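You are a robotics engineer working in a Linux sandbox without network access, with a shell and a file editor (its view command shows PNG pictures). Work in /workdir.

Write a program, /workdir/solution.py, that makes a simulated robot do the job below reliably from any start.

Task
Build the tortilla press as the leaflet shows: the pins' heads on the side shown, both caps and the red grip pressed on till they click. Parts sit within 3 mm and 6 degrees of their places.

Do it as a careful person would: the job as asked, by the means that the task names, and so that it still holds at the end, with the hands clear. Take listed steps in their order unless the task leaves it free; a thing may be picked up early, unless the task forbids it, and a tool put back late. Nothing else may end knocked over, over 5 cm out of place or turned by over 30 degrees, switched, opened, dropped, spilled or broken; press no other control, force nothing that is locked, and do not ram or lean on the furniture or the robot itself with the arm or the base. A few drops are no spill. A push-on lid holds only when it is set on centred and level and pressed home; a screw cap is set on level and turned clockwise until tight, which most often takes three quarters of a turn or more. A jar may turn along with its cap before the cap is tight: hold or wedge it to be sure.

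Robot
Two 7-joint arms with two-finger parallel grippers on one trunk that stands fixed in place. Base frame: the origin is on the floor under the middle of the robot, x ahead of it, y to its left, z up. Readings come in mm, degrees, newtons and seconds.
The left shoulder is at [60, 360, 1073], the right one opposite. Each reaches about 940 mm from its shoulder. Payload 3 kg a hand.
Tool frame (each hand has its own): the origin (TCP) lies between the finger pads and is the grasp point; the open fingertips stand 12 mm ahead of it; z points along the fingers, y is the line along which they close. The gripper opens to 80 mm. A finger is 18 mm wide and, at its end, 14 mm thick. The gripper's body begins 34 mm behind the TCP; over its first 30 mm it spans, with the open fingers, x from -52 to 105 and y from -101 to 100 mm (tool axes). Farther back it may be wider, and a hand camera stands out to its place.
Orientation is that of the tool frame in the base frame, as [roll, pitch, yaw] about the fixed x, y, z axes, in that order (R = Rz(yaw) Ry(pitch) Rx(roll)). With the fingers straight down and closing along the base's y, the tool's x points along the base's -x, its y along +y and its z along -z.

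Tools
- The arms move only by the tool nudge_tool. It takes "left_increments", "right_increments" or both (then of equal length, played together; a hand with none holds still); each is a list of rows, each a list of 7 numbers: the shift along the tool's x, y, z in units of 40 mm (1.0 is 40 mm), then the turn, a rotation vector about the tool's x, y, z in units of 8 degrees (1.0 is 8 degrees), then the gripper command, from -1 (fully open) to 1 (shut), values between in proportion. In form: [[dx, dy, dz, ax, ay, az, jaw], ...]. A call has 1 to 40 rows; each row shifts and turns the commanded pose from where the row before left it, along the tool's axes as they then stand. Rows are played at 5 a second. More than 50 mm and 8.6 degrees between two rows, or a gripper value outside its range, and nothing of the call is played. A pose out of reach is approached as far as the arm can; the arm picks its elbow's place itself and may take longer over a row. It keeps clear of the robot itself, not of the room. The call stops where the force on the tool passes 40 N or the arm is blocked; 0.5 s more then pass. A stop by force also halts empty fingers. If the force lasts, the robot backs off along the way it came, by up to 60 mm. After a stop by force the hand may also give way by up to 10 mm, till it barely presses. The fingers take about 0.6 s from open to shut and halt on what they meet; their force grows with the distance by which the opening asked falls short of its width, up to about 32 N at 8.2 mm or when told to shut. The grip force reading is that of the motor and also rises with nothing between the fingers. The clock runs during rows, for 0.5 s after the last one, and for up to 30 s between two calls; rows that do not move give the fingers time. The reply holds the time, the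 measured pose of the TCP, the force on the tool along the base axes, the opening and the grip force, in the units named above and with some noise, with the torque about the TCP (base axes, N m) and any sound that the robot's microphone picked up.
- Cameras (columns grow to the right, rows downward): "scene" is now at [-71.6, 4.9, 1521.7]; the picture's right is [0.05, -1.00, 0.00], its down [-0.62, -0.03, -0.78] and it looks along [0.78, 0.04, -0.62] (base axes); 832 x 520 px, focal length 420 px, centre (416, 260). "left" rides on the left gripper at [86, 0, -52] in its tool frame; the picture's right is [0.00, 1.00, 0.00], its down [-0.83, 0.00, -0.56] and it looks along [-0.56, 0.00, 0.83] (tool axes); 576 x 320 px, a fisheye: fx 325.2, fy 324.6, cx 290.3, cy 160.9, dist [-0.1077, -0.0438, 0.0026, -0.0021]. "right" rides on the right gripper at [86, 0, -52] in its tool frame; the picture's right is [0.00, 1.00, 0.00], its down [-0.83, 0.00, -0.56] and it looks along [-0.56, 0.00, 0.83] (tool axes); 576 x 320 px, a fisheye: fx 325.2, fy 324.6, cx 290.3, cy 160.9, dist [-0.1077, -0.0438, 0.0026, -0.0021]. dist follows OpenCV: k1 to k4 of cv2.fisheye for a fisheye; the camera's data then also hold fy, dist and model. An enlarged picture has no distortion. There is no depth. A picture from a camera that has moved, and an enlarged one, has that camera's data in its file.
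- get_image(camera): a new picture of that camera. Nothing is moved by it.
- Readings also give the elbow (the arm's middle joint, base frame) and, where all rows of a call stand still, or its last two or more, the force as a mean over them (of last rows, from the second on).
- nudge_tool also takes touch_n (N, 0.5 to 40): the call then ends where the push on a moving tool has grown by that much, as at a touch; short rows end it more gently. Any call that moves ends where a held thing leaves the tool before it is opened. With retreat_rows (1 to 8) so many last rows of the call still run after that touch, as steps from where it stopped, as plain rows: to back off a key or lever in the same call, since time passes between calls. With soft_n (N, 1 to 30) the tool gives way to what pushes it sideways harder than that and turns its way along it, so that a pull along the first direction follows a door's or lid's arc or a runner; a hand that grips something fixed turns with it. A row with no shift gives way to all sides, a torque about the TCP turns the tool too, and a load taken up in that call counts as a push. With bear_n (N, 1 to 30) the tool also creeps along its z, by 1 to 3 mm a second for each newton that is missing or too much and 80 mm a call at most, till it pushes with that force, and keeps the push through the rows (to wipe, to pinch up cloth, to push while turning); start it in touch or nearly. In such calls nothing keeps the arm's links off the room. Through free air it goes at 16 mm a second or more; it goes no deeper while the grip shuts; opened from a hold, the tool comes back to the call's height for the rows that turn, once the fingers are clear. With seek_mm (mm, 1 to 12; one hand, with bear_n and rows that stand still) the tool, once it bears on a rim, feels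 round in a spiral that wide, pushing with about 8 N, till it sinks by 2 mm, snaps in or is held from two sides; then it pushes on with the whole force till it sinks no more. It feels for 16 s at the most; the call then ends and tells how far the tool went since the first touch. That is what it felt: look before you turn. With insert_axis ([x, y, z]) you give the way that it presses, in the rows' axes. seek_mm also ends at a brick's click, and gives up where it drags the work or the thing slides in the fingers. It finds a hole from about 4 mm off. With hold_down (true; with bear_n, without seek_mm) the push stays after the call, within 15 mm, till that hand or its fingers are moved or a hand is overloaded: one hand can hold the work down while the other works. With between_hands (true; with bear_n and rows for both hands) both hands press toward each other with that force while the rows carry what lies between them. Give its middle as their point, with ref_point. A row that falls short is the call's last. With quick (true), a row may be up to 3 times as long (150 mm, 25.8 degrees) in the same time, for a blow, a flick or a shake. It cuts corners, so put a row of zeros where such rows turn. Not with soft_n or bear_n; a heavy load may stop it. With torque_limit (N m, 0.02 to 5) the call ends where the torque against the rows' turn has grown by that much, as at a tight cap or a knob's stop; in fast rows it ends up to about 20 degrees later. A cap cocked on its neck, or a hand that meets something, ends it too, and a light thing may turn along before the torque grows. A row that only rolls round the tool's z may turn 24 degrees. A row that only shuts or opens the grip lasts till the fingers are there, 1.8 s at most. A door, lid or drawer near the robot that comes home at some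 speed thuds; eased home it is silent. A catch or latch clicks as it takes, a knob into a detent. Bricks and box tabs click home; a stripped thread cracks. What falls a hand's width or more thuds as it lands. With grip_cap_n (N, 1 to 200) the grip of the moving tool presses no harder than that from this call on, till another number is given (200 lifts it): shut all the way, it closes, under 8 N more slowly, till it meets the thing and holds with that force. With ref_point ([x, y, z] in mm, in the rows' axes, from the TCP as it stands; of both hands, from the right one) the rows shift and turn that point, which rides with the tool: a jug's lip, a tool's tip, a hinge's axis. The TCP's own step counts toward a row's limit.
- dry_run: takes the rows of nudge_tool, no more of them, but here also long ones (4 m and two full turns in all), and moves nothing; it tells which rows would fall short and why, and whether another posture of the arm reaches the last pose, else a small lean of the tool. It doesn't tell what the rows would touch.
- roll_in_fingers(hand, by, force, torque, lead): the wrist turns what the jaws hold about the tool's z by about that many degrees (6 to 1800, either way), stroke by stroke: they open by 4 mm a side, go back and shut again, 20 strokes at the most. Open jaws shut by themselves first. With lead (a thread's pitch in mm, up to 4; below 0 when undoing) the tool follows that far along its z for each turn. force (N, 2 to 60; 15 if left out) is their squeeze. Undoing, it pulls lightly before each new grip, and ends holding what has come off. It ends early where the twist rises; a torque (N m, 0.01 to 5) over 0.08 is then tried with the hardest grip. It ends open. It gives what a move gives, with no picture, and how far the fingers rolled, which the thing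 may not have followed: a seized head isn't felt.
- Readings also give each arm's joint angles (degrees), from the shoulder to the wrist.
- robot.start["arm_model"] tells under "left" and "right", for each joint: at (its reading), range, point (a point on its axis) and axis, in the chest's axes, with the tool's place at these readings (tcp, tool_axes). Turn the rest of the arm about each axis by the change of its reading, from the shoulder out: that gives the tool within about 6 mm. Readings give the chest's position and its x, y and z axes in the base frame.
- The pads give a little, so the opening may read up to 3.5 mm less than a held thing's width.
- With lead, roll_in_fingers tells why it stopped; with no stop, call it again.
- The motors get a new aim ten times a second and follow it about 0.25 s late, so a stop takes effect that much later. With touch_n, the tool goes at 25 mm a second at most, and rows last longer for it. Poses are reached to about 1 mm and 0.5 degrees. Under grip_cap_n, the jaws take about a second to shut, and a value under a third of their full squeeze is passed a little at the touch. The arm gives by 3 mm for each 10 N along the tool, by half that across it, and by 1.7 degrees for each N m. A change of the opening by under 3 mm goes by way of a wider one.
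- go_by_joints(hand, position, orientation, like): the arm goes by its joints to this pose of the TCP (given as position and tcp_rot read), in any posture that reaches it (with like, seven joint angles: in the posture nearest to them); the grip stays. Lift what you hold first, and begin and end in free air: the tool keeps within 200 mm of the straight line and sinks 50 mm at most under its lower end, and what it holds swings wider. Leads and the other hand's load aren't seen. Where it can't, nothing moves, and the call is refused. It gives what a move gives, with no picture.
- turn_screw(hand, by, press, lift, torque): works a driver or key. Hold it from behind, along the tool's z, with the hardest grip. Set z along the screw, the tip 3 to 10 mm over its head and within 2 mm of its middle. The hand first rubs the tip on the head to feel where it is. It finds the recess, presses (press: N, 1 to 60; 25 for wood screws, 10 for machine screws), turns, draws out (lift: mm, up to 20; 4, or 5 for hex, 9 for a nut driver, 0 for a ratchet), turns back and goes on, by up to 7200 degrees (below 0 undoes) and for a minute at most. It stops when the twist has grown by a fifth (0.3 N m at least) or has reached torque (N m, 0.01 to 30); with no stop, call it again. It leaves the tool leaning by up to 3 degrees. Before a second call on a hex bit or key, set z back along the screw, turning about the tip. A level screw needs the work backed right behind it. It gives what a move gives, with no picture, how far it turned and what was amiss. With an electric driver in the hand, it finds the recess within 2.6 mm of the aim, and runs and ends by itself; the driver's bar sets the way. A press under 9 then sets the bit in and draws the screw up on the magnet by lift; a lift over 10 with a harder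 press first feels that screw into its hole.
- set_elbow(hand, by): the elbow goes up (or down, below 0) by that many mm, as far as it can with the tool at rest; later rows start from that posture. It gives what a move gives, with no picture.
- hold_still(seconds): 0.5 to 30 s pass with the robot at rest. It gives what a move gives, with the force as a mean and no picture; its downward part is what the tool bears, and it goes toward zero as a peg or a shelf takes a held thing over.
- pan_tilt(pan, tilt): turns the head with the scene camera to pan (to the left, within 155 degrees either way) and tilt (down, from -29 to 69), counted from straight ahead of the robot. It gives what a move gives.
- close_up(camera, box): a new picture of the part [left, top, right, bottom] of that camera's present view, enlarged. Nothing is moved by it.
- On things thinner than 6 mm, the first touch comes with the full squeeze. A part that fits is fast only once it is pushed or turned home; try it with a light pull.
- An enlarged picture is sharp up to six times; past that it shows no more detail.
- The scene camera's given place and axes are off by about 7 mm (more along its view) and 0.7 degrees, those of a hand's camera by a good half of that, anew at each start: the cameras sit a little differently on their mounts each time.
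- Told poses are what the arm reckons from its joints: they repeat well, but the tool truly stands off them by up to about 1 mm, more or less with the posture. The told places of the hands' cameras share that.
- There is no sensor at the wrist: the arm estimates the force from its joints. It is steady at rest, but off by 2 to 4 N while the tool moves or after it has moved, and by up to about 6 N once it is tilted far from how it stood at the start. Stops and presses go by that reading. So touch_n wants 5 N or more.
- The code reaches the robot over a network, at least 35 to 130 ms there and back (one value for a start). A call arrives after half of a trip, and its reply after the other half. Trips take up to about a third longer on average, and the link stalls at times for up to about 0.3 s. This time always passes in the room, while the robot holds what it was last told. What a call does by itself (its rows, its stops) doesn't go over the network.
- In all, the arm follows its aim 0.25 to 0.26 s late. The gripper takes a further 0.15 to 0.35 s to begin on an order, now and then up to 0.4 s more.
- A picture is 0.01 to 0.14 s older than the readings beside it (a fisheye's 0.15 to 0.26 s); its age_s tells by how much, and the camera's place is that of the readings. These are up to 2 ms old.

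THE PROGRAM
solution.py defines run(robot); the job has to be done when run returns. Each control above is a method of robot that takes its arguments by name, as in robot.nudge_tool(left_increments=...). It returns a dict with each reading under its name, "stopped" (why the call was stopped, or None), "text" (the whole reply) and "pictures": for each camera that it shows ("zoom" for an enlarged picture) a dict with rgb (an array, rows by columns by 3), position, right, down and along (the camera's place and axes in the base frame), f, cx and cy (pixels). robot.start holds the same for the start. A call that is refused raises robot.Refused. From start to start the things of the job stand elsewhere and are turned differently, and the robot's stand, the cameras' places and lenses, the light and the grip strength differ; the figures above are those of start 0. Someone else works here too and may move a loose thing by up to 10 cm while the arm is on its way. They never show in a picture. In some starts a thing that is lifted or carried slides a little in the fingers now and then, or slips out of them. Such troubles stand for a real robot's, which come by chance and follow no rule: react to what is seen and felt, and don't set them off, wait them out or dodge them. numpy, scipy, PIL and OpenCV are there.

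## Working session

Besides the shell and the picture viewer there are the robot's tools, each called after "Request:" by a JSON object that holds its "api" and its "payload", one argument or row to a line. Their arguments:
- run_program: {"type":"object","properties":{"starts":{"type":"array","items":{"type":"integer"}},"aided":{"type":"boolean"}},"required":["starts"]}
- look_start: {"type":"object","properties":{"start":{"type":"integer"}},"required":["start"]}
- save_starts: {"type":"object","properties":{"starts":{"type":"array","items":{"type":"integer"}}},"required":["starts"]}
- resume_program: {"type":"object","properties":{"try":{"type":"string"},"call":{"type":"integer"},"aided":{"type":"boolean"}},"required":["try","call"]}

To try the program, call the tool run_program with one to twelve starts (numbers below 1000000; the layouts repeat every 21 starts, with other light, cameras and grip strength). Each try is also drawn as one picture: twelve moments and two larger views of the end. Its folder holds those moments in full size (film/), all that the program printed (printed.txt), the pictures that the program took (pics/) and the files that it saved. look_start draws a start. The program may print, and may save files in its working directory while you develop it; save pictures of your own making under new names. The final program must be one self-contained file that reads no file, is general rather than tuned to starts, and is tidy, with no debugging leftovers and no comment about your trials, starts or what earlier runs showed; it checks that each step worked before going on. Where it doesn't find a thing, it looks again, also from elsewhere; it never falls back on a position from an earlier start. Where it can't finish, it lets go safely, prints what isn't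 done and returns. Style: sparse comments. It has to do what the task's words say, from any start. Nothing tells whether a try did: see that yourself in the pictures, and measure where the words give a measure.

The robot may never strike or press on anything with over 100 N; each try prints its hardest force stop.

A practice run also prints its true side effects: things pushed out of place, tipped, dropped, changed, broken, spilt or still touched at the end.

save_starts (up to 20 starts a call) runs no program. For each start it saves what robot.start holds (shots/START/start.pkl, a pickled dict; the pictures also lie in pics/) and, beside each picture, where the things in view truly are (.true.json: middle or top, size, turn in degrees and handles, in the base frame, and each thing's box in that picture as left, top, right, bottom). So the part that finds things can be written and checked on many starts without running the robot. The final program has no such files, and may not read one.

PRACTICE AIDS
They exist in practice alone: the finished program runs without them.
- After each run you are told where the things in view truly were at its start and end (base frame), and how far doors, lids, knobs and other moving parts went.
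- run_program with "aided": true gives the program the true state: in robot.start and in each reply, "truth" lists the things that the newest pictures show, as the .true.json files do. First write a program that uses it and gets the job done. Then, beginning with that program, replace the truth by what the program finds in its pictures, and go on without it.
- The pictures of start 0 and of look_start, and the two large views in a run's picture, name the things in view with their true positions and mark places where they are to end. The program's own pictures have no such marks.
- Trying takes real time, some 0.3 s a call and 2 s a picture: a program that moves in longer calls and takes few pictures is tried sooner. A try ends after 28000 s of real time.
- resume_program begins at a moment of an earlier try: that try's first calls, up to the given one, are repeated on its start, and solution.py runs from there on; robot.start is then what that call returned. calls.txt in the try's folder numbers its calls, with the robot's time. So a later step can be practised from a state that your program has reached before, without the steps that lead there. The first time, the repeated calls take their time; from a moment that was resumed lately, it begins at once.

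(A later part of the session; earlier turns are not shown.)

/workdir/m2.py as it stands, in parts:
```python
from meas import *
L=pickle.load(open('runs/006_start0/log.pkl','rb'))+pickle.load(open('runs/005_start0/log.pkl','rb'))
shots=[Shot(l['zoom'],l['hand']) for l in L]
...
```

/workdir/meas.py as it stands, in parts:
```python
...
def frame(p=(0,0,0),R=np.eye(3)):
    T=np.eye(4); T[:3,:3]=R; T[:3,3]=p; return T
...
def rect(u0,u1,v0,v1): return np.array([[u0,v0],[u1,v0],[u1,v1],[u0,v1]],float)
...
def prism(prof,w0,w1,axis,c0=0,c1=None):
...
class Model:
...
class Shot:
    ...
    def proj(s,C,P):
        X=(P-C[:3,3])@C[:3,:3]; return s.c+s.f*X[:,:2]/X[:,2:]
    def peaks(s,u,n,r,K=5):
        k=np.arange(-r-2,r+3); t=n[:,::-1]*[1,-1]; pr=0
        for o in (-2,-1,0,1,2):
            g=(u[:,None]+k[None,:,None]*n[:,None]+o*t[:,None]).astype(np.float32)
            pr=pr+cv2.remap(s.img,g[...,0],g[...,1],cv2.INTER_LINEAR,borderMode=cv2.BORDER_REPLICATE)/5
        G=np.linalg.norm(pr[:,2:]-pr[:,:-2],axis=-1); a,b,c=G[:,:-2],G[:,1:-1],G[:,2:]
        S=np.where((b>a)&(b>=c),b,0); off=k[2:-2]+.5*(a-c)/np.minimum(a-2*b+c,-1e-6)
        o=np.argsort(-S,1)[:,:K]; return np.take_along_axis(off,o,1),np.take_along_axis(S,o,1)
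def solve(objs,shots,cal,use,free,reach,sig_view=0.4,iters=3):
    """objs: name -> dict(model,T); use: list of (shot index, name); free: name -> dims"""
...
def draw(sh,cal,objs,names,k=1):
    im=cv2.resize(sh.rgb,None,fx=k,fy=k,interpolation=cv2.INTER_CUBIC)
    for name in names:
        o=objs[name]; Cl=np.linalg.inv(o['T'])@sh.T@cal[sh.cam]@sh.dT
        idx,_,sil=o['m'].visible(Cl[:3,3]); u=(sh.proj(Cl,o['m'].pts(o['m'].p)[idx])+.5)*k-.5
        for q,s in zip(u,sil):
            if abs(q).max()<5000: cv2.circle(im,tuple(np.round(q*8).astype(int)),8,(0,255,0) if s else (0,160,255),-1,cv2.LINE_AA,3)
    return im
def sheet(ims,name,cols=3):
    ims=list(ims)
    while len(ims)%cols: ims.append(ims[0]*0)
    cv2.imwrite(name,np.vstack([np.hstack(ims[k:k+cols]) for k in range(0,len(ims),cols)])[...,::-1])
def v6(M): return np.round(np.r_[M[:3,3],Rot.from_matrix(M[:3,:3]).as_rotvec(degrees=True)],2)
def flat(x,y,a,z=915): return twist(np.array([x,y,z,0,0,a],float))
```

View /workdir/pics/a.png

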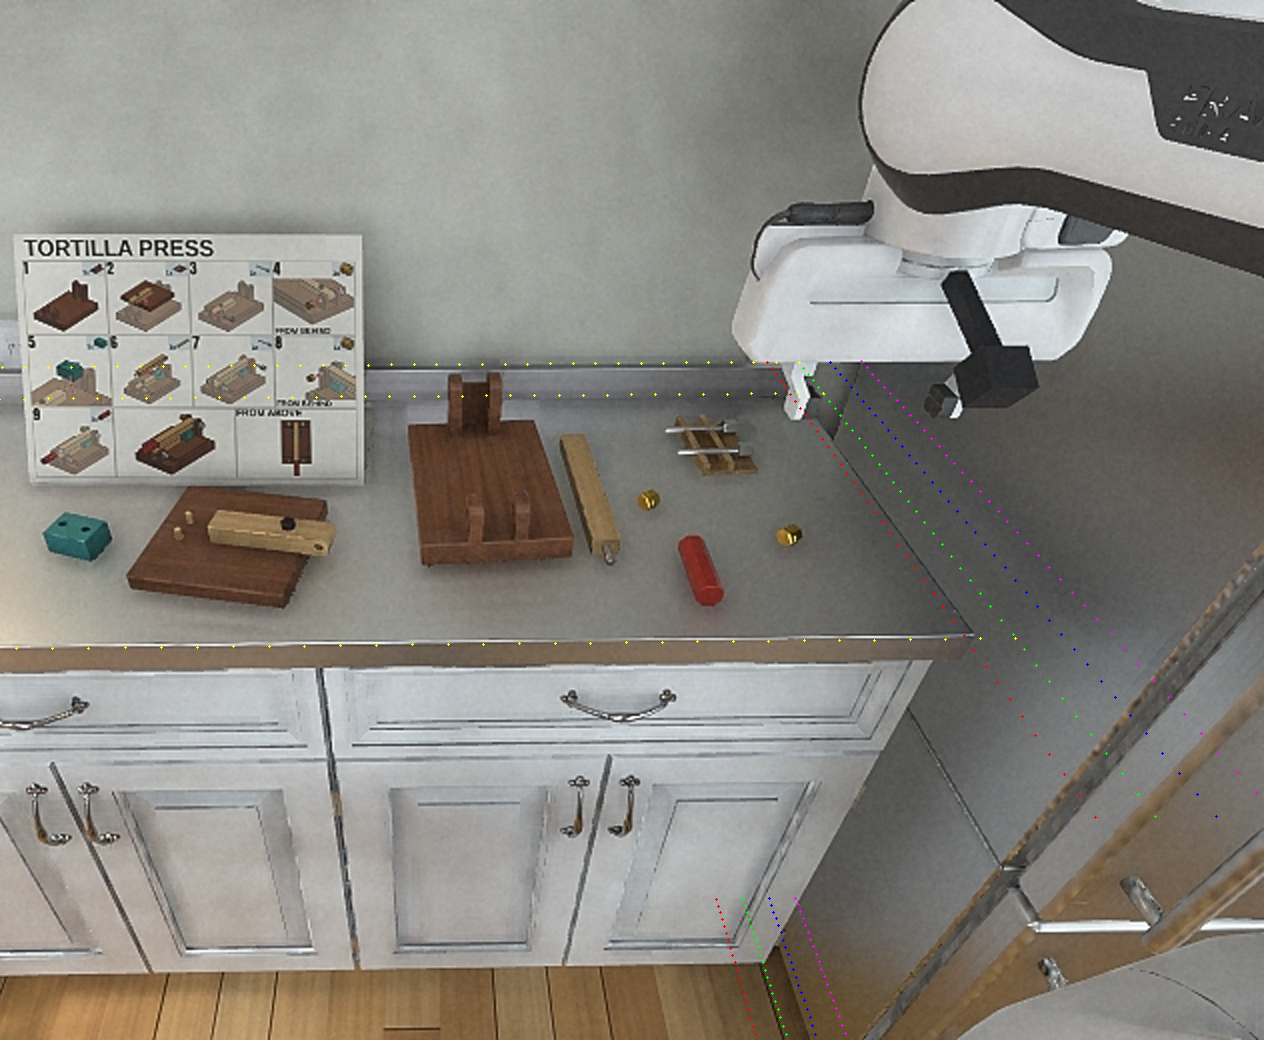

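View /workdir/pics/b.png

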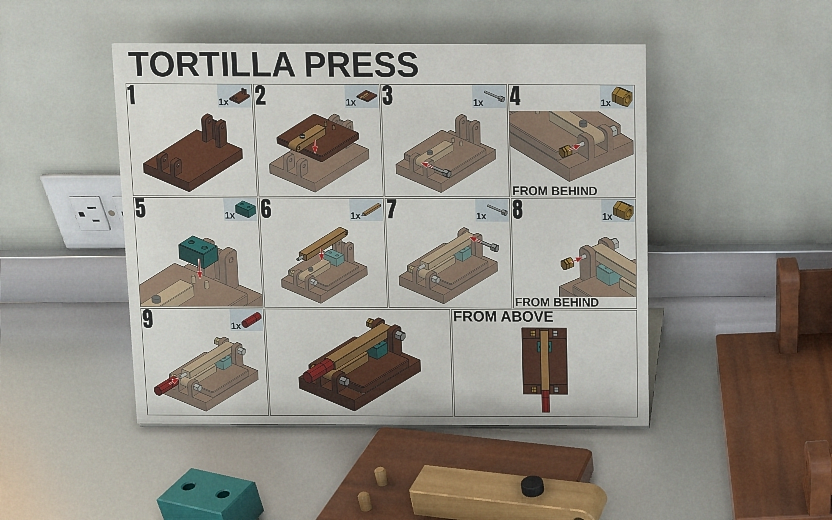

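```bash
cd /workdir; cat > m3.py <<'E'
import meas
from meas import *
from scipy.optimize import least_squares
def mk(z,cam):
    s=Shot(z,cam); s.img=cv2.GaussianBlur(s.rgb.astype(np.float32)/100,(0,0),0.9); s.dT=np.eye(4); return s
# start 0 again, in plain intensities, with the counter height free through the bottom edges
L=pickle.load(open('runs/006_start0/log.pkl','rb'))+pickle.load(open('runs/005_start0/log.pkl','rb'))
shots=[mk(l['zoom'],l['hand']) for l in L]
objs,cal,dT=pickle.load(open('m2.pkl','rb'))
for s,d in zip(shots,dT): s.dT=d
objs['plate']['m'].p.update(ac=1,bc=1,dc=1); objs['base']['m'].p.update(wx0=116.5,wx1=122,wz=92)
use=[(6,'block'),(7,'block'),(8,'block'),(20,'grip'),(21,'grip'),(22,'grip'),(26,'cap'),(27,'cap'),(38,'cap'),(39,'cap')]
use+=[(i,'plate') for i in range(6)]+[(i,'base') for i in (9,10,11,12,13,14,15,34,35)]+[(i,'lever') for i in (16,17,18,19)]+[(i,'pin') for i in (23,24,25,36,37)]
objs['block']['m'].p.update(h=30,x=20,y=28); objs['grip']['m'].p.update(f=28,l=42.5); objs['cap']['m'].p.update(f=19,l=10); objs['lever']['m'].p.update(h=22,w=16,tip=-127); objs['base']['m'].p.update(tz=110);objs['plate']['m'].p.update(bz=50)
fix={'block':'h x y','grip':'f l','cap':'f l','lever':'h w tip','base':'tz','plate':'bz','pin':''}
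f2={k:[q for q in o['m'].p if q not in fix[k].split()] for k,o in objs.items()}
print(np.round(solve(objs,shots,cal,use,f2,[.5,.4,.3,.25,.2,.2]),2)); print({k:v6(c) for k,c in cal.items()})
for k,o in objs.items(): print(k,v6(o['T']),{a:round(float(b),1) for a,b in o['m'].p.items()})
pickle.dump((objs,cal),open('m3.pkl','wb'))
L=pickle.load(open('runs/008_start1/log.pkl','rb')); shots=[mk(l['zoom'],l['hand']) for l in L]
cal={'left':np.eye(4),'right':np.eye(4),'scene':np.eye(4)}
objs['block']['T']=flat(659,390,-19); objs['plate']['T']=flat(650,199,79); objs['grip']['T']=flat(593,-301,-1); objs['pin']['T']=flat(820,-381,93)
import copy; objs['pin2']=copy.deepcopy(objs['pin']); objs['pin2']['T']=flat(876,-379,93)
def m_rest(p): return [prism(rect(p['x0'],p['x1'],-p['y'],p['y']),0,p['h'],'z'),prism(rect(p['a0'],p['a1'],-p['y'],p['y']),p['h']-1,p['z'],'z'),prism(rect(p['b0'],p['x1'],-p['y'],p['y']),p['h']-1,p['z'],'z')]
objs['rest']=dict(m=Model(m_rest,dict(x0=-50,x1=24,y=50,h=4,a0=-16,a1=-8,b0=16,z=15),2),T=flat(848,-380,93))
use=[(i,'block') for i in (13,14,15)]+[(16,'plate'),(17,'plate')]+[(i,'grip') for i in (18,19,20)]+[(i,n) for i in (21,22) for n in ('pin','pin2')]
print(np.round(solve(objs,shots,cal,use,{},[5,4,3,2,1,.5,.3]),2)); print({k:v6(c) for k,c in cal.items()})
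use+=[(21,'rest'),(22,'rest'),(23,'rest')]
solve(objs,shots,cal,use,{},[2,1]); print(np.round(solve(objs,shots,cal,use,{'rest':'x0 y h a0 a1 b0 z'.split()},[2,1.5,1,.5,.3]),2)); print({k:v6(c) for k,c in cal.items()})
print({a:round(float(b),1) for a,b in objs['rest']['m'].p.items()},[v6(np.linalg.inv(objs['rest']['T'])@objs[n]['T']) for n in ('pin','pin2')])
ims=[draw(shots[i],cal,objs,['rest']) for i in (21,23)]
# finger edges
def segs(p,w,g):
    hx,xo,t,z0,z1,t2=p; y=w/2
    S=[[[xo+hx,y+t,z0+1],[xo+hx,y+t,z1-3]],[[xo+hx,y+2,z1],[xo+hx,y+t-1,z1]],[[xo-hx,y+1,z0],[xo-hx,y+t2-1,z0]],[[xo+hx,y+2,z0],[xo+hx,y+t-1,z0]],[[xo+hx-1,y+t2,z0],[xo-hx+1,y+t2,z0]]]
    S=np.array(S)*[1,g,1]; return np.concatenate([np.linspace(a,b,10) for a,b in S]),np.repeat(S[:,1]-S[:,0],10,0)
for hand,idx in (('left',range(1,7)),('right',range(7,13))):
    p=np.array([9,0,9,-10,11.5,8.2])
    for r in (30,20,10,5,3):
        ob=[]
        for k,i in enumerate(idx):
            sh=shots[i]; C=np.linalg.inv(frame(*L[i]['pose']))@sh.T@cal[hand]; g=(-1,1)[k%2]
            P,t=segs(p,L[i]['w'],g); u=sh.proj(C,P); t=sh.proj(C,P+t*1e-3)-u; t/=np.linalg.norm(t,axis=1,keepdims=True); n=t[:,::-1]*[1,-1]
            off,S=sh.peaks(u,n,r); b=(np.minimum(S,.2)*np.exp(-.5*(off/r*2)**2)).argmax(1); ob.append((sh,C,L[i]['w'],g,u+n*off[np.arange(len(b)),b][:,None],n))
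        f=lambda p: np.concatenate([((sh.proj(C,segs(p,w,g)[0])-u)*n).sum(1) for sh,C,w,g,u,n in ob])
        p=least_squares(f,p,loss='cauchy').x
    print(hand,np.round(p,2),np.round(np.median(f(p).reshape(6,5,10),2),1).tolist(),v6(np.linalg.inv(frame(*L[i]['pose']))@sh.T))
    for sh,C,w,g,u,n in (ob[0],ob[5]):
        im=sh.rgb.copy()
        for q in sh.proj(C,segs(p,w,g)[0]): cv2.circle(im,tuple(np.round(q).astype(int)),2,(0,255,0),-1)
        ims.append(im)
sheet([cv2.resize(i,(400,400),interpolation=cv2.INTER_AREA) for i in ims],'pics/a.png',3)
sh=shots[26]
def hit(u,z):
    d=sh.T[:3,:3]@np.r_[(np.array(u)-sh.c)/sh.f,1]; return np.round(sh.T[:3,3]+d*(z-sh.T[2,3])/d[2])
print('leaflet',hit([113,43],1180),hit([646,45],1180),hit([136,424],916),hit([650,426],916),hit([663,309],916))
for u in ([126,85],[636,85],[146,415],[636,416],[141,307],[134,196]):
    a=hit([113,43],1180); b=hit([646,45],1180); c=hit([136,424],916); n=np.cross(b-a,c-a); d=sh.T[:3,:3]@np.r_[(np.array(u)-sh.c)/sh.f,1]; X=sh.T[:3,3]+d*((a-sh.T[:3,3])@n)/(d@n); print(u,np.round(X))
E
python3 m3.py
```

```text
[0.84 0.97 0.87 0.89 0.96 0.98 0.92 0.93 0.91 0.96 0.81 0.81 0.75 0.88
 0.81 0.72 0.73 0.86 0.7  0.8  0.9  0.84 0.9  0.78 0.88 0.77 0.89 0.84
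 0.78 0.87 0.79 0.89 0.79 0.73]
{'left': array([-1.41,  2.52, -5.3 , -0.21, -0.03,  0.22]), 'right': array([ 3.13,  2.96, -0.67,  0.03,  0.2 , -0.01])}
base [703.07 -31.93 915.     0.     0.   178.31] {'rc': 2.3, 'h': 32.6, 'c': 1.9, 'lg': 17.1, 'lo': 33.1, 'lx0': -126.2, 'lx1': -92.2, 'lz': 78.7, 'lr': 10.0, 'lhx': -109.3, 'lhz': 62.6, 'tg': 17.0, 'to': 33.1, 'tx0': 88.2, 'tx1': 122.2, 'tz': 110.0, 'tr': 9.9, 'thx': 105.2, 'thz': 94.0, 'lc': 1.0, 'd': 9.2, 'hc': 1.0, 'wx0': 118.0, 'wx1': 121.9, 'wz': 93.9}
plate [626.93 227.28 915.     0.     0.    -1.49] {'x0': -72.8, 'rc': 5.9, 'h': 20.3, 'c': 2.0, 'az': 41.5, 'ax': 35.2, 'nose': -103.3, 'aw': 16.1, 'ac': 0.0, 'd': 9.1, 'hc': 1.0, 'hx': -91.3, 'hz': 30.4, 'bd': 15.8, 'bx': -53.3, 'bz': 50.0, 'bc': 0.2, 'dd': 8.0, 'dx': 71.7, 'dy': 15.0, 'dz': 32.1, 'dc': 0.1}
block [666.5  411.79 915.     0.     0.   157.36] {'x': 20.0, 'y': 28.0, 'h': 30.0, 'c': 1.0, 'd': 8.9, 'hc': 1.0, 'dy': 15.0}
lever [ 717.76 -170.72  915.      0.      0.      5.83] {'h': 22.0, 'x0': -99.0, 'w': 16.0, 'c': 0.9, 'd': 9.1, 'hc': 1.0, 'hx': 116.0, 'sd': 9.7, 'sz': 10.9, 'tip': -127.0, 'sc': 0.9}
grip [ 742.35 -231.64  915.      0.      0.      2.14] {'f': 28.0, 'l': 42.5, 'c': 0.8, 'd': 10.9, 'hc': 0.8}
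cap [ 580.06 -318.69  915.     -0.     -0.   -104.67] {'f': 19.0, 'l': 10.0, 'c': 0.8, 'd': 8.8, 'hc': 0.8}
pin [ 788.6  -318.93  915.      0.      0.     62.47] {'f': 19.1, 'z': 14.7, 'hx': -30.4, 'c': 1.0, 'd': 8.0, 'tip': 47.7, 'tc': 1.1}
[0.86 0.97 0.92 0.82 0.8  0.84 0.92 0.93 0.82 0.79 0.78 0.7 ]
{'left': array([ 3.68, -0.07,  4.4 , -0.16,  0.44, -0.18]), 'right': array([ 1.62,  1.07,  7.1 ,  0.26, -0.42,  0.1 ]), 'scene': array([0., 0., 0., 0., 0., 0.])}
[0.86 0.97 0.92 0.82 0.8  0.84 0.91 0.93 0.81 0.78 0.77 0.71 0.64 0.52
 0.69]
{'left': array([ 3.68, -0.07,  4.4 , -0.16,  0.44, -0.18]), 'right': array([ 1.5 ,  0.87,  7.07,  0.19, -0.34, -0.03]), 'scene': array([0., 0., 0., 0., 0., 0.])}
{'x0': -49.8, 'x1': 24.0, 'y': 49.2, 'h': 5.1, 'a0': -15.8, 'a1': -8.0, 'b0': 16.4, 'z': 16.4} [array([ 0.34, 20.64,  0.  ,  0.  ,  0.  ,  0.07]), array([  0.32, -35.41,   0.  ,   0.  ,   0.  ,   0.26])]
left [ 9.48 -1.7   9.63 -9.25 12.58  8.67] [[-1.4, 0.6, 1.3, -0.0, -0.2], [0.1, -0.9, 1.2, 0.9, 0.9], [0.2, -0.2, -0.7, 0.2, -0.6], [0.6, -0.6, 0.2, -0.0, 0.5], [1.7, 0.5, 3.1, -0.1, 0.7], [-0.0, 0.9, 2.9, 0.6, -0.4]] [ 8.605e+01  2.000e-02 -5.175e+01 -2.673e+01 -2.681e+01  8.709e+01]
right [ 9.15 -1.12  9.03 -9.45 11.56  8.89] [[-0.5, -0.9, -0.4, -0.6, -0.8], [-0.2, -0.3, 0.6, 0.4, 0.4], [-0.9, 0.0, 0.8, 0.5, 0.1], [-0.3, -0.7, 0.3, 0.1, -1.1], [-0.8, -0.8, 0.3, 0.2, -0.2], [-0.2, -0.1, 0.9, 0.6, 0.2]] [ 85.69  -0.66 -50.75 -26.73 -26.82  87.03]
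leaflet [ 933.  491. 1180.] [ 922.   68. 1180.] [783. 497. 916.] [775.  71. 916.] [964.  68. 916.]
[126, 85] [ 917.  483. 1152.]
[636, 85] [ 907.   77. 1154.]
[146, 415] [787. 488. 923.]
[636, 416] [777.  82. 924.]
[141, 307] [ 830.  485. 1000.]
[134, 196] [ 874.  484. 1077.]
```

View /workdir/pics/a.png

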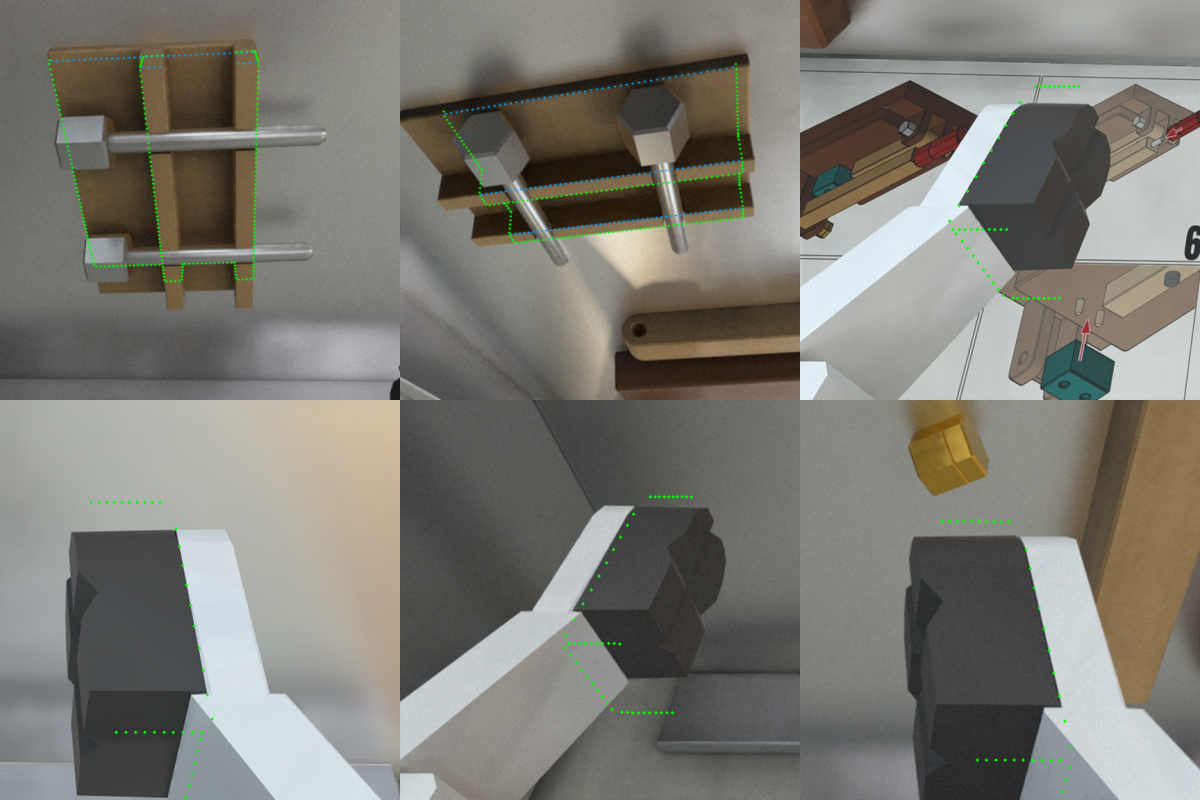

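```bash
cd /workdir; sed -i 's/p=np.array(\[9,0,9,-10,11.5,8.2\])/p=np.array([9,0,8.5,-6.5,9.3,7.5])/; s/y=50,h=4/y=56,h=5/; s/z=15),2)/z=16),2)/' m3.py; cat >> m3.py <<'E'
for i in range(1,13): print(np.round((np.linalg.inv(frame(*L[i]['pose']))@shots[i].T)[:3,3],2),end=' ')
print(np.round((np.linalg.inv(frame(*L[i]['pose']))@shots[i].T)[:3,:3],4))
for s in range(0,20,4):
    d=pickle.load(open(f'shots/{s}/start.pkl','rb'))
    for h in ('left','right'):
        M=np.linalg.inv(frame(d[h+'_position'],Rot.from_euler('xyz',d[h+'_tcp_rot'],degrees=True).as_matrix()))@Shot(d['pictures'][h],h).T
        print(s,h,np.round(M[:3,3],1),np.round(M[:3,2],4),d['pictures'][h]['f'],d['pictures'][h]['cx'],d['pictures'][h]['cy'])
E
python3 m3.py | tail -n +12
```

```text
[0.86 0.97 0.92 0.82 0.8  0.84 0.92 0.93 0.82 0.79 0.78 0.7 ]
{'left': array([ 3.68, -0.07,  4.4 , -0.16,  0.44, -0.18]), 'right': array([ 1.62,  1.07,  7.1 ,  0.26, -0.42,  0.1 ]), 'scene': array([0., 0., 0., 0., 0., 0.])}
[0.86 0.97 0.92 0.82 0.8  0.84 0.91 0.93 0.82 0.77 0.77 0.7  0.73 0.72
 0.75]
{'left': array([ 3.68, -0.07,  4.4 , -0.16,  0.44, -0.18]), 'right': array([ 1.37,  1.04,  7.14,  0.22, -0.35, -0.06]), 'scene': array([0., 0., 0., 0., 0., 0.])}
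{'x0': -49.5, 'x1': 24.0, 'y': 55.9, 'h': 5.8, 'a0': -15.6, 'a1': -7.7, 'b0': 16.6, 'z': 17.0} [array([ 0.44, 23.7 ,  0.  ,  0.  ,  0.  ,  0.08]), array([  0.41, -32.3 ,   0.  ,   0.  ,   0.  ,   0.29])]
left [ 8.76 -0.38  9.35 -6.29  8.91  8.33] [[-0.2, 0.4, -1.0, -0.9, 1.6], [-0.7, 0.0, -0.1, -0.2, -0.1], [0.6, -1.1, -0.9, -0.6, -0.9], [1.0, 0.1, -0.5, -0.5, -0.5], [0.3, 2.5, 1.2, 1.4, 1.0], [2.4, 0.5, 0.3, 0.1, 0.4]] [ 8.605e+01  2.000e-02 -5.175e+01 -2.673e+01 -2.681e+01  8.709e+01]
right [ 8.78 -0.71  9.93 -5.45  9.69  8.98] [[0.6, -0.7, -1.0, -0.9, 1.3], [0.6, -1.7, -0.7, -1.1, -0.4], [0.4, -0.5, -0.9, -0.8, -0.0], [-0.1, -1.9, -0.6, -1.0, 0.5], [-0.4, -0.4, 0.6, -0.1, -2.5], [0.2, -2.1, -0.1, -0.4, -0.2]] [ 85.69  -0.66 -50.75 -26.73 -26.82  87.03]
leaflet [ 933.  491. 1180.] [ 922.   68. 1180.] [783. 497. 916.] [775.  71. 916.] [964.  68. 916.]
[126, 85] [ 917.  483. 1152.]
[636, 85] [ 907.   77. 1154.]
[146, 415] [787. 488. 923.]
[636, 416] [777.  82. 924.]
[141, 307] [ 830.  485. 1000.]
[134, 196] [ 874.  484. 1077.]
[ 8.606e+01 -8.000e-02 -5.175e+01] [ 8.606e+01 -8.000e-02 -5.175e+01] [ 8.605e+01  2.000e-02 -5.175e+01] [ 8.605e+01  2.000e-02 -5.175e+01] [ 8.605e+01  2.000e-02 -5.165e+01] [ 8.605e+01  2.000e-02 -5.175e+01] [ 85.69  -0.66 -50.75] [ 85.69  -0.66 -50.75] [ 85.69  -0.66 -50.75] [ 85.69  -0.66 -50.75] [ 85.69  -0.66 -50.75] [ 85.69  -0.66 -50.75] [[ 6.000e-04 -8.272e-01 -5.620e-01]
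 [ 1.000e+00  1.200e-03 -7.000e-04]
 [ 1.200e-03 -5.620e-01  8.272e-01]]
0 left [ 86.2   0.1 -51.4] [-5.624e-01  2.000e-04  8.269e-01] 325.2 290.3 160.9
0 right [ 85.7   0.5 -51.5] [-5.622e-01  6.000e-04  8.270e-01] 325.2 290.3 160.9
4 left [ 86.2   0.  -51.4] [-0.5622 -0.001   0.827 ] 325.2 290.3 160.9
4 right [ 85.9   0.  -50.8] [-5.621e-01 -4.000e-04  8.271e-01] 325.2 290.3 160.9
8 left [ 86.5   0.5 -51.6] [-5.642e-01 -6.000e-04  8.257e-01] 325.2 290.3 160.9
8 right [ 86.5   0.4 -51.2] [-5.642e-01 -3.000e-04  8.257e-01] 325.2 290.3 160.9
12 left [ 86.2   0.  -51.6] [-0.5614  0.0023  0.8276] 325.2 290.3 160.9
12 right [ 86.1   0.6 -51.3] [-0.5619  0.0015  0.8272] 325.2 290.3 160.9
16 left [ 86.2   0.2 -51.6] [-0.5623 -0.0013  0.827 ] 325.2 290.3 160.9
16 right [ 86.2  -0.4 -50.9] [-5.626e-01 -5.000e-04  8.268e-01] 325.2 290.3 160.9
```

View /workdir/pics/a.png

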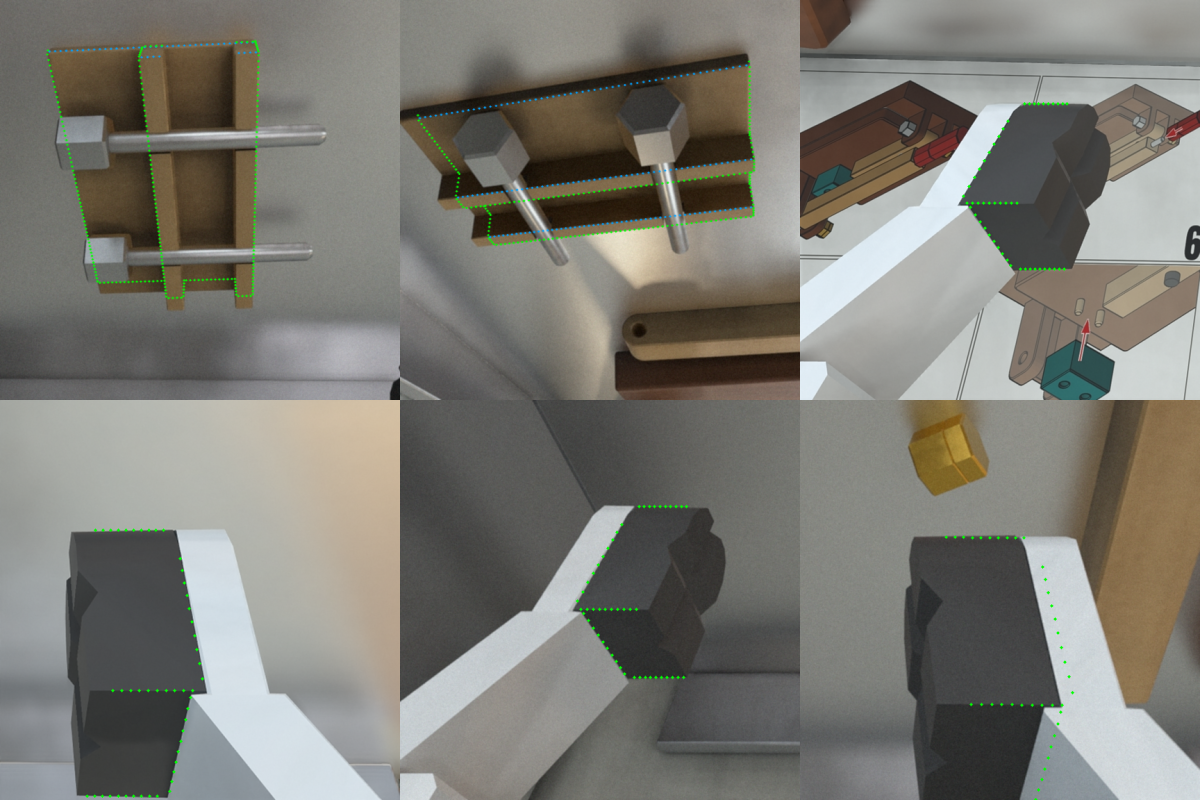

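```bash
cd /workdir; python3 - <<'E'
from meas import *
np.set_printoptions(suppress=True,linewidth=200)
N=frame([86.1,0,-51.6],np.array([[0,-.827,-.5622],[1,0,0],[0,-.5622,.827]]))
for run in ('006_start0','008_start1'):
  L=pickle.load(open(f'runs/{run}/log.pkl','rb'))
  for l in L[::2]:
    if l['hand']=='scene' or l['tag']=='hand': continue
    T=frame(*l['pose']); Tc=Shot(l['zoom'],'').T@np.linalg.inv(N)
    print(l['hand'],T[:3,3],'world d',np.round(Tc[:3,3]-T[:3,3],1),'tool d',v6(np.linalg.inv(T)@Tc))
E
```

```text
left [ 566.5  226.7 1175.1] world d [ 0.4  0.6 -0.1] tool d [-0.42  0.61 -0.02 -0.07 -0.06 -0.14]
left [ 546.5  325.  1047.3] world d [ 0.2  0.6 -0.5] tool d [ 0.75  0.19  0.24  0.02  0.09 -0.13]
left [ 641.8  226.  1047.5] world d [-0.8  0.6  0. ] tool d [ 0.76  0.6  -0.16 -0.   -0.02 -0.17]
left [ 672.5  412.1 1037.5] world d [-0.2  0.3  0.1] tool d [ 0.18  0.28 -0.05  0.07 -0.14 -0.11]
left [ 635.7  376.1 1026.5] world d [-0.4  0.3 -0.4] tool d [ 0.14  0.48  0.34 -0.05  0.04 -0.15]
left [ 598.6   65.1 1097. ] world d [ 0.3  0.7 -0.2] tool d [ 0.77  0.3  -0.11  0.01  0.01 -0.08]
right [ 510.4  -30.  1104.4] world d [-0.   0.3 -0.7] tool d [ 0.25  0.31  0.63 -0.04  0.01 -0.14]
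right [ 766.7 -145.9 1081.3] world d [-0.1  0.2 -0.6] tool d [ 0.1   0.13  0.61 -0.08 -0.   -0.05]
right [ 719.1 -243.1 1105.8] world d [ 0.2  0.  -0.2] tool d [-0.02 -0.19  0.24  0.02 -0.01 -0.1 ]
right [ 608.3 -236.1 1030.1] world d [-0.1  0.6 -0.9] tool d [-0.39  0.07  1.03 -0.06  0.06 -0.09]
right [ 741.8 -258.3 1042.2] world d [ 0.8  0.2 -0.7] tool d [-0.2  -0.82  0.67 -0.03 -0.02 -0.16]
right [ 779.2 -240.9 1084.8] world d [ 0.3 -0.1 -0.7] tool d [ 0.51 -0.08  0.64 -0.05 -0.01 -0.1 ]
right [ 724.5 -285.2 1021.7] world d [ 0.5  0.1 -1. ] tool d [ 0.1   0.32  1.02 -0.09 -0.01 -0.18]
right [ 569.2 -357.5 1004.9] world d [ 0.4 -0.  -0.9] tool d [ 0.26 -0.4   0.9   0.01  0.12 -0.  ]
right [ 599.9 -299.5 1049.8] world d [ 0.2  0.5 -0.5] tool d [-0.21  0.46  0.51  0.08 -0.02 -0.07]
right [ 599.9 -299.5 1049.8] world d [ 0.2  0.5 -0.5] tool d [-0.21  0.45  0.51  0.08 -0.03 -0.07]
left [ 599.3  560.  1098.5] world d [ 0.  -0.2  0.1] tool d [-0.02 -0.16 -0.11  0.05  0.03  0.02]
left [ 599.3  559.9 1098.5] world d [ 0.  -0.1  0.1] tool d [-0.02 -0.06 -0.1   0.05  0.03  0.02]
left [ 599.3  559.9 1098.5] world d [ 0.  -0.1  0.1] tool d [-0.02 -0.06 -0.1   0.05  0.03  0.02]
right [ 559.7 -329.2 1099.6] world d [ 0.4 -0.7 -0.9] tool d [-0.39 -0.68  0.87  0.07  0.02 -0.03]
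right [ 559.7 -329.2 1099.6] world d [ 0.4 -0.7 -0.9] tool d [-0.39 -0.68  0.87  0.07  0.02 -0.03]
right [ 559.7 -329.2 1099.6] world d [ 0.4 -0.7 -0.9] tool d [-0.39 -0.68  0.87  0.07  0.02 -0.03]
left [ 643.3  435.4 1027.1] world d [-0.1  0.2 -0.9] tool d [ 0.46 -0.05  0.83 -0.01 -0.06 -0.22]
left [ 590.6  199.7 1174.8] world d [ 0.2 -0.1  0.4] tool d [-0.13 -0.1  -0.41  0.07  0.02  0.01]
right [ 592.5 -327.5 1041.9] world d [ 1.  -1.  -0.8] tool d [ 0.96 -1.04  0.78 -0.01  0.13  0.02]
right [ 644.1 -320.9 1031.8] world d [ 1.1 -0.5 -0.9] tool d [ 1.37  0.11  0.61 -0.07  0.05  0.05]
right [ 744.8 -380.3 1032.5] world d [ 0.4  0.1 -1.1] tool d [ 0.14  0.15  1.19  0.12  0.06 -0.08]
right [ 400.2 -299.2 1250.9] world d [ 0.4 -0.4 -0.9] tool d [-0.44 -0.39  0.87  0.08  0.04  0.03]
```

```bash
cd /workdir; ls -la; ls runs; cat lib0.py; cat k1.py
```

```text
total 10692
drwxr-xr-x  7 agent agent    4096 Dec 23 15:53 .
drwxr-xr-x 22 root  root     4096 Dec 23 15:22 ..
-rw-r--r--  1 agent agent     534 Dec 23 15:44 h1.py
-rw-r--r--  1 agent agent    2258 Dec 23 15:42 k1.py
-rw-r--r--  1 agent agent    2507 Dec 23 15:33 lib0.py
-rw-r--r--  1 agent agent  258104 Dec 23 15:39 m1.pkl
-rw-r--r--  1 agent agent    1705 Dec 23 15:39 m1.py
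-rw-r--r--  1 agent agent 5506087 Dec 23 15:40 m2.pkl
-rw-r--r--  1 agent agent    1648 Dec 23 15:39 m2.py
-rw-r--r--  1 agent agent 5089353 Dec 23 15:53 m3.pkl
-rw-r--r--  1 agent agent    5503 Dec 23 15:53 m3.py
-rw-r--r--  1 agent agent   10759 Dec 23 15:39 meas.py
-rw-r--r--  1 agent agent     683 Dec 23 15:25 mont.py
drwxr-xr-x  2 agent agent    4096 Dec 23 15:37 pics
drwxr-xr-x 11 agent agent    4096 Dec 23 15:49 runs
drwxr-xr-x 22 agent agent    4096 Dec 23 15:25 shots
-rw-r--r--  1 agent agent    5372 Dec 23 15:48 solution.py
drwxr-xr-x  2 agent agent    4096 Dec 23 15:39 src
drwxr-xr-x  3 agent agent    4096 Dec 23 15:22 start0
-rw-r--r--  1 agent agent     319 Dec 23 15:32 tile.py
002_start1
003_start0
003_start1
004_start0
004_start1
005_start0
006_start0
007_start0
008_start1
import numpy as np, cv2, pickle
from scipy.spatial.transform import Rotation as Rot
def rpy(a): return Rot.from_euler('xyz',a,degrees=True).as_matrix()
def rows_to(p0,R0,p1,R1,jaw,step=45,astep=8):
    rv=Rot.from_matrix(R0.T@R1).as_rotvec(degrees=True)
    n=int(max(1,np.ceil(np.linalg.norm(p1-p0)/step),np.ceil(np.linalg.norm(rv)/astep)))
    rows=[];R=R0
    for i in range(n):
        d=R.T@(p1-p0)/n
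        rows.append([*(d/40),*(rv/n/8),jaw]); R=R@Rot.from_rotvec(rv/n,degrees=True).as_matrix()
    return [[float(x) for x in r] for r in rows]
def pose(r,h): return np.array(r[h+'_position']),rpy(r[h+'_tcp_rot'])
def proj(c,P):
    d=np.asarray(P,float)-c['position']; x=d@c['right'];y=d@c['down'];z=d@c['along']
    if 'dist' in c:
        r=np.hypot(x,y); th=np.arctan2(r,z); k=c['dist']
        s=th*(1+k[0]*th**2+k[1]*th**4+k[2]*th**6+k[3]*th**8)/np.maximum(r,1e-9)
        return np.stack([c['cx']+c['f']*x*s,c['cy']+c['fy']*y*s],-1)
    return np.stack([c['cx']+c['f']*x/z,c['cy']+c['f']*y/z],-1)
CP=np.array([86,0,-52.]); CA=np.array([-0.5622,0,0.827]); CD=np.array([-0.827,0,-0.5622]); CR=np.array([0,1.,0])
def tool(phi,pitch):
    "phi: azimuth of tool x; pitch>0: fingers lean toward tool x side"
    return Rot.from_euler('z',phi,degrees=True).as_matrix()@Rot.from_euler('y',-pitch,degrees=True).as_matrix()@np.diag([1,-1,-1.])
def view(T,phi,pitch,dist):
    R=tool(phi,pitch)
    return np.asarray(T,float)-R@(CP+CA*dist),R
class D:
    def __init__(s,robot): s.robot=robot; s.r=robot.start; s.jaw={'left':-1,'right':-1}; s.log=[]
    def go(s,h,p,R,**kw):
        p0,R0=pose(s.r,h); rows=rows_to(p0,R0,np.asarray(p,float),R,s.jaw[h])
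        s.r=s.robot.nudge_tool(**{h+'_increments':rows},**kw)
        q,Q=pose(s.r,h)
        print(h,'err',np.round(q-p,1),np.round(Rot.from_matrix(R.T@Q).as_rotvec(degrees=True),1),s.r['stopped'],s.r[h+'_joint angles'])
    def shot(s,h,T,rad,tag,full=False):
        s.robot.hold_still(seconds=0.5)
        if full or True:
            r=s.robot.get_image(camera=h); c=r['pictures'][h]
        q=proj(c,T); d=np.linalg.norm(np.asarray(T)-c['position']); w=rad/d*325
        H,W=c['rgb'].shape[:2]
        b=[int(max(0,q[0]-w*1.8)),int(max(0,q[1]-w)),int(min(W,q[0]+w*1.8)),int(min(H,q[1]+w))]
        r=s.robot.close_up(camera=h,box=b); z=r['pictures']['zoom']
        print(tag,b,r['text'][:10],round(z['f']))
        s.log.append(dict(tag=tag,hand=h,pose=pose(s.r,h),zoom=z,full=c))
    def save(s,n='log.pkl'): pickle.dump(s.log,open(n,'wb'))
import pickle,numpy as np
from meas import *
from lib0 import tool
d=pickle.load(open('shots/0/start.pkl','rb'))
class Kin:
    def __init__(s,m,chest):
        s.at=np.array(m['at']); s.lim=np.array(m['range']); s.pt=np.array(m['point'])+chest; s.ax=np.array(m['axis']); s.ax/=np.linalg.norm(s.ax,axis=1,keepdims=True)
        s.T=frame(np.array(m['tcp'])+chest,Rot.from_matrix(np.array(m['tool_axes']).T).as_matrix())
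    def fk(s,q):
        Rs=rot(s.ax*np.radians(q-s.at)[:,None]); R=np.eye(3); p=np.zeros(3); A=np.zeros((7,3)); P=np.zeros((7,3))
        for i in range(7):
            A[i]=R@s.ax[i]; P[i]=R@s.pt[i]+p; R=R@Rs[i]; p=P[i]-R@s.pt[i]
        T=frame(p,R)@s.T
        return T,np.vstack([np.cross(A,T[:3,3]-P).T,A.T*200]),P
    def ik(s,G,q,n=60):
        q=np.array(q,float); mid=s.lim.mean(1); half=(s.lim[:,1]-s.lim[:,0])/2
        for i in range(n):
            T,J,P=s.fk(q); e=np.r_[G[:3,3]-T[:3,3],Rot.from_matrix(G[:3,:3]@T[:3,:3].T).as_rotvec()*200]
            Ji=J.T@np.linalg.inv(J@J.T+100*np.eye(6)); z=-((q-mid)/half)**7*.15*(i<n-8)
            dq=np.degrees(Ji@e+z-Ji@(J@z)); q=np.clip(q+dq*min(1,15/np.abs(dq).max()),*s.lim.T)
        return q,np.linalg.norm(e),P
K={h:Kin(d['arm_model'][h],np.array([0,0,1073.])) for h in ('left','right')}
if __name__=='__main__':
  for x in (540,750,800):
    for y in (-130,-45,60):
      out=[]
      for a,b in ((0,0),(20,0),(20,20),(35,0),(55,0),(55,20)):
        G=frame([x,y,985],rot([0,-np.radians(b),0])@tool(90,a))
        q,e,P=K['right'].ik(G,[10,30,0,80,0,80,90])
        out.append(f"a{a}b{b} e{e:.0f} q4={q[3]:.0f} q7={q[6]:.0f} q3={q[2]:.0f}")
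      print(x,y,' | '.join(out))
  for s in range(20):
    c=pickle.load(open(f'shots/{s}/start.pkl','rb'))['pictures']['scene']
    sh=Shot(c,'scene'); X,Y=np.meshgrid(np.arange(1150,400,-5.),np.arange(800,-600,-5.),indexing='ij')
    u=sh.proj(sh.T,np.c_[X.ravel(),Y.ravel(),np.full(X.size,915)]).reshape(*X.shape,2).astype(np.float32)
    im=cv2.remap(c['rgb'],u[...,0],u[...,1],cv2.INTER_LINEAR)
    for xx in (500,1000): im[(1150-xx)//5,::6]=(255,0,255)
    im[::6,(800+500)//5]=(255,0,255)
    cv2.putText(im,str(s),(3,14),0,.5,(255,0,0),1)
    ims=globals().setdefault('ims',[]); ims.append(im)
  sheet(ims,'pics/a.png',5)
```

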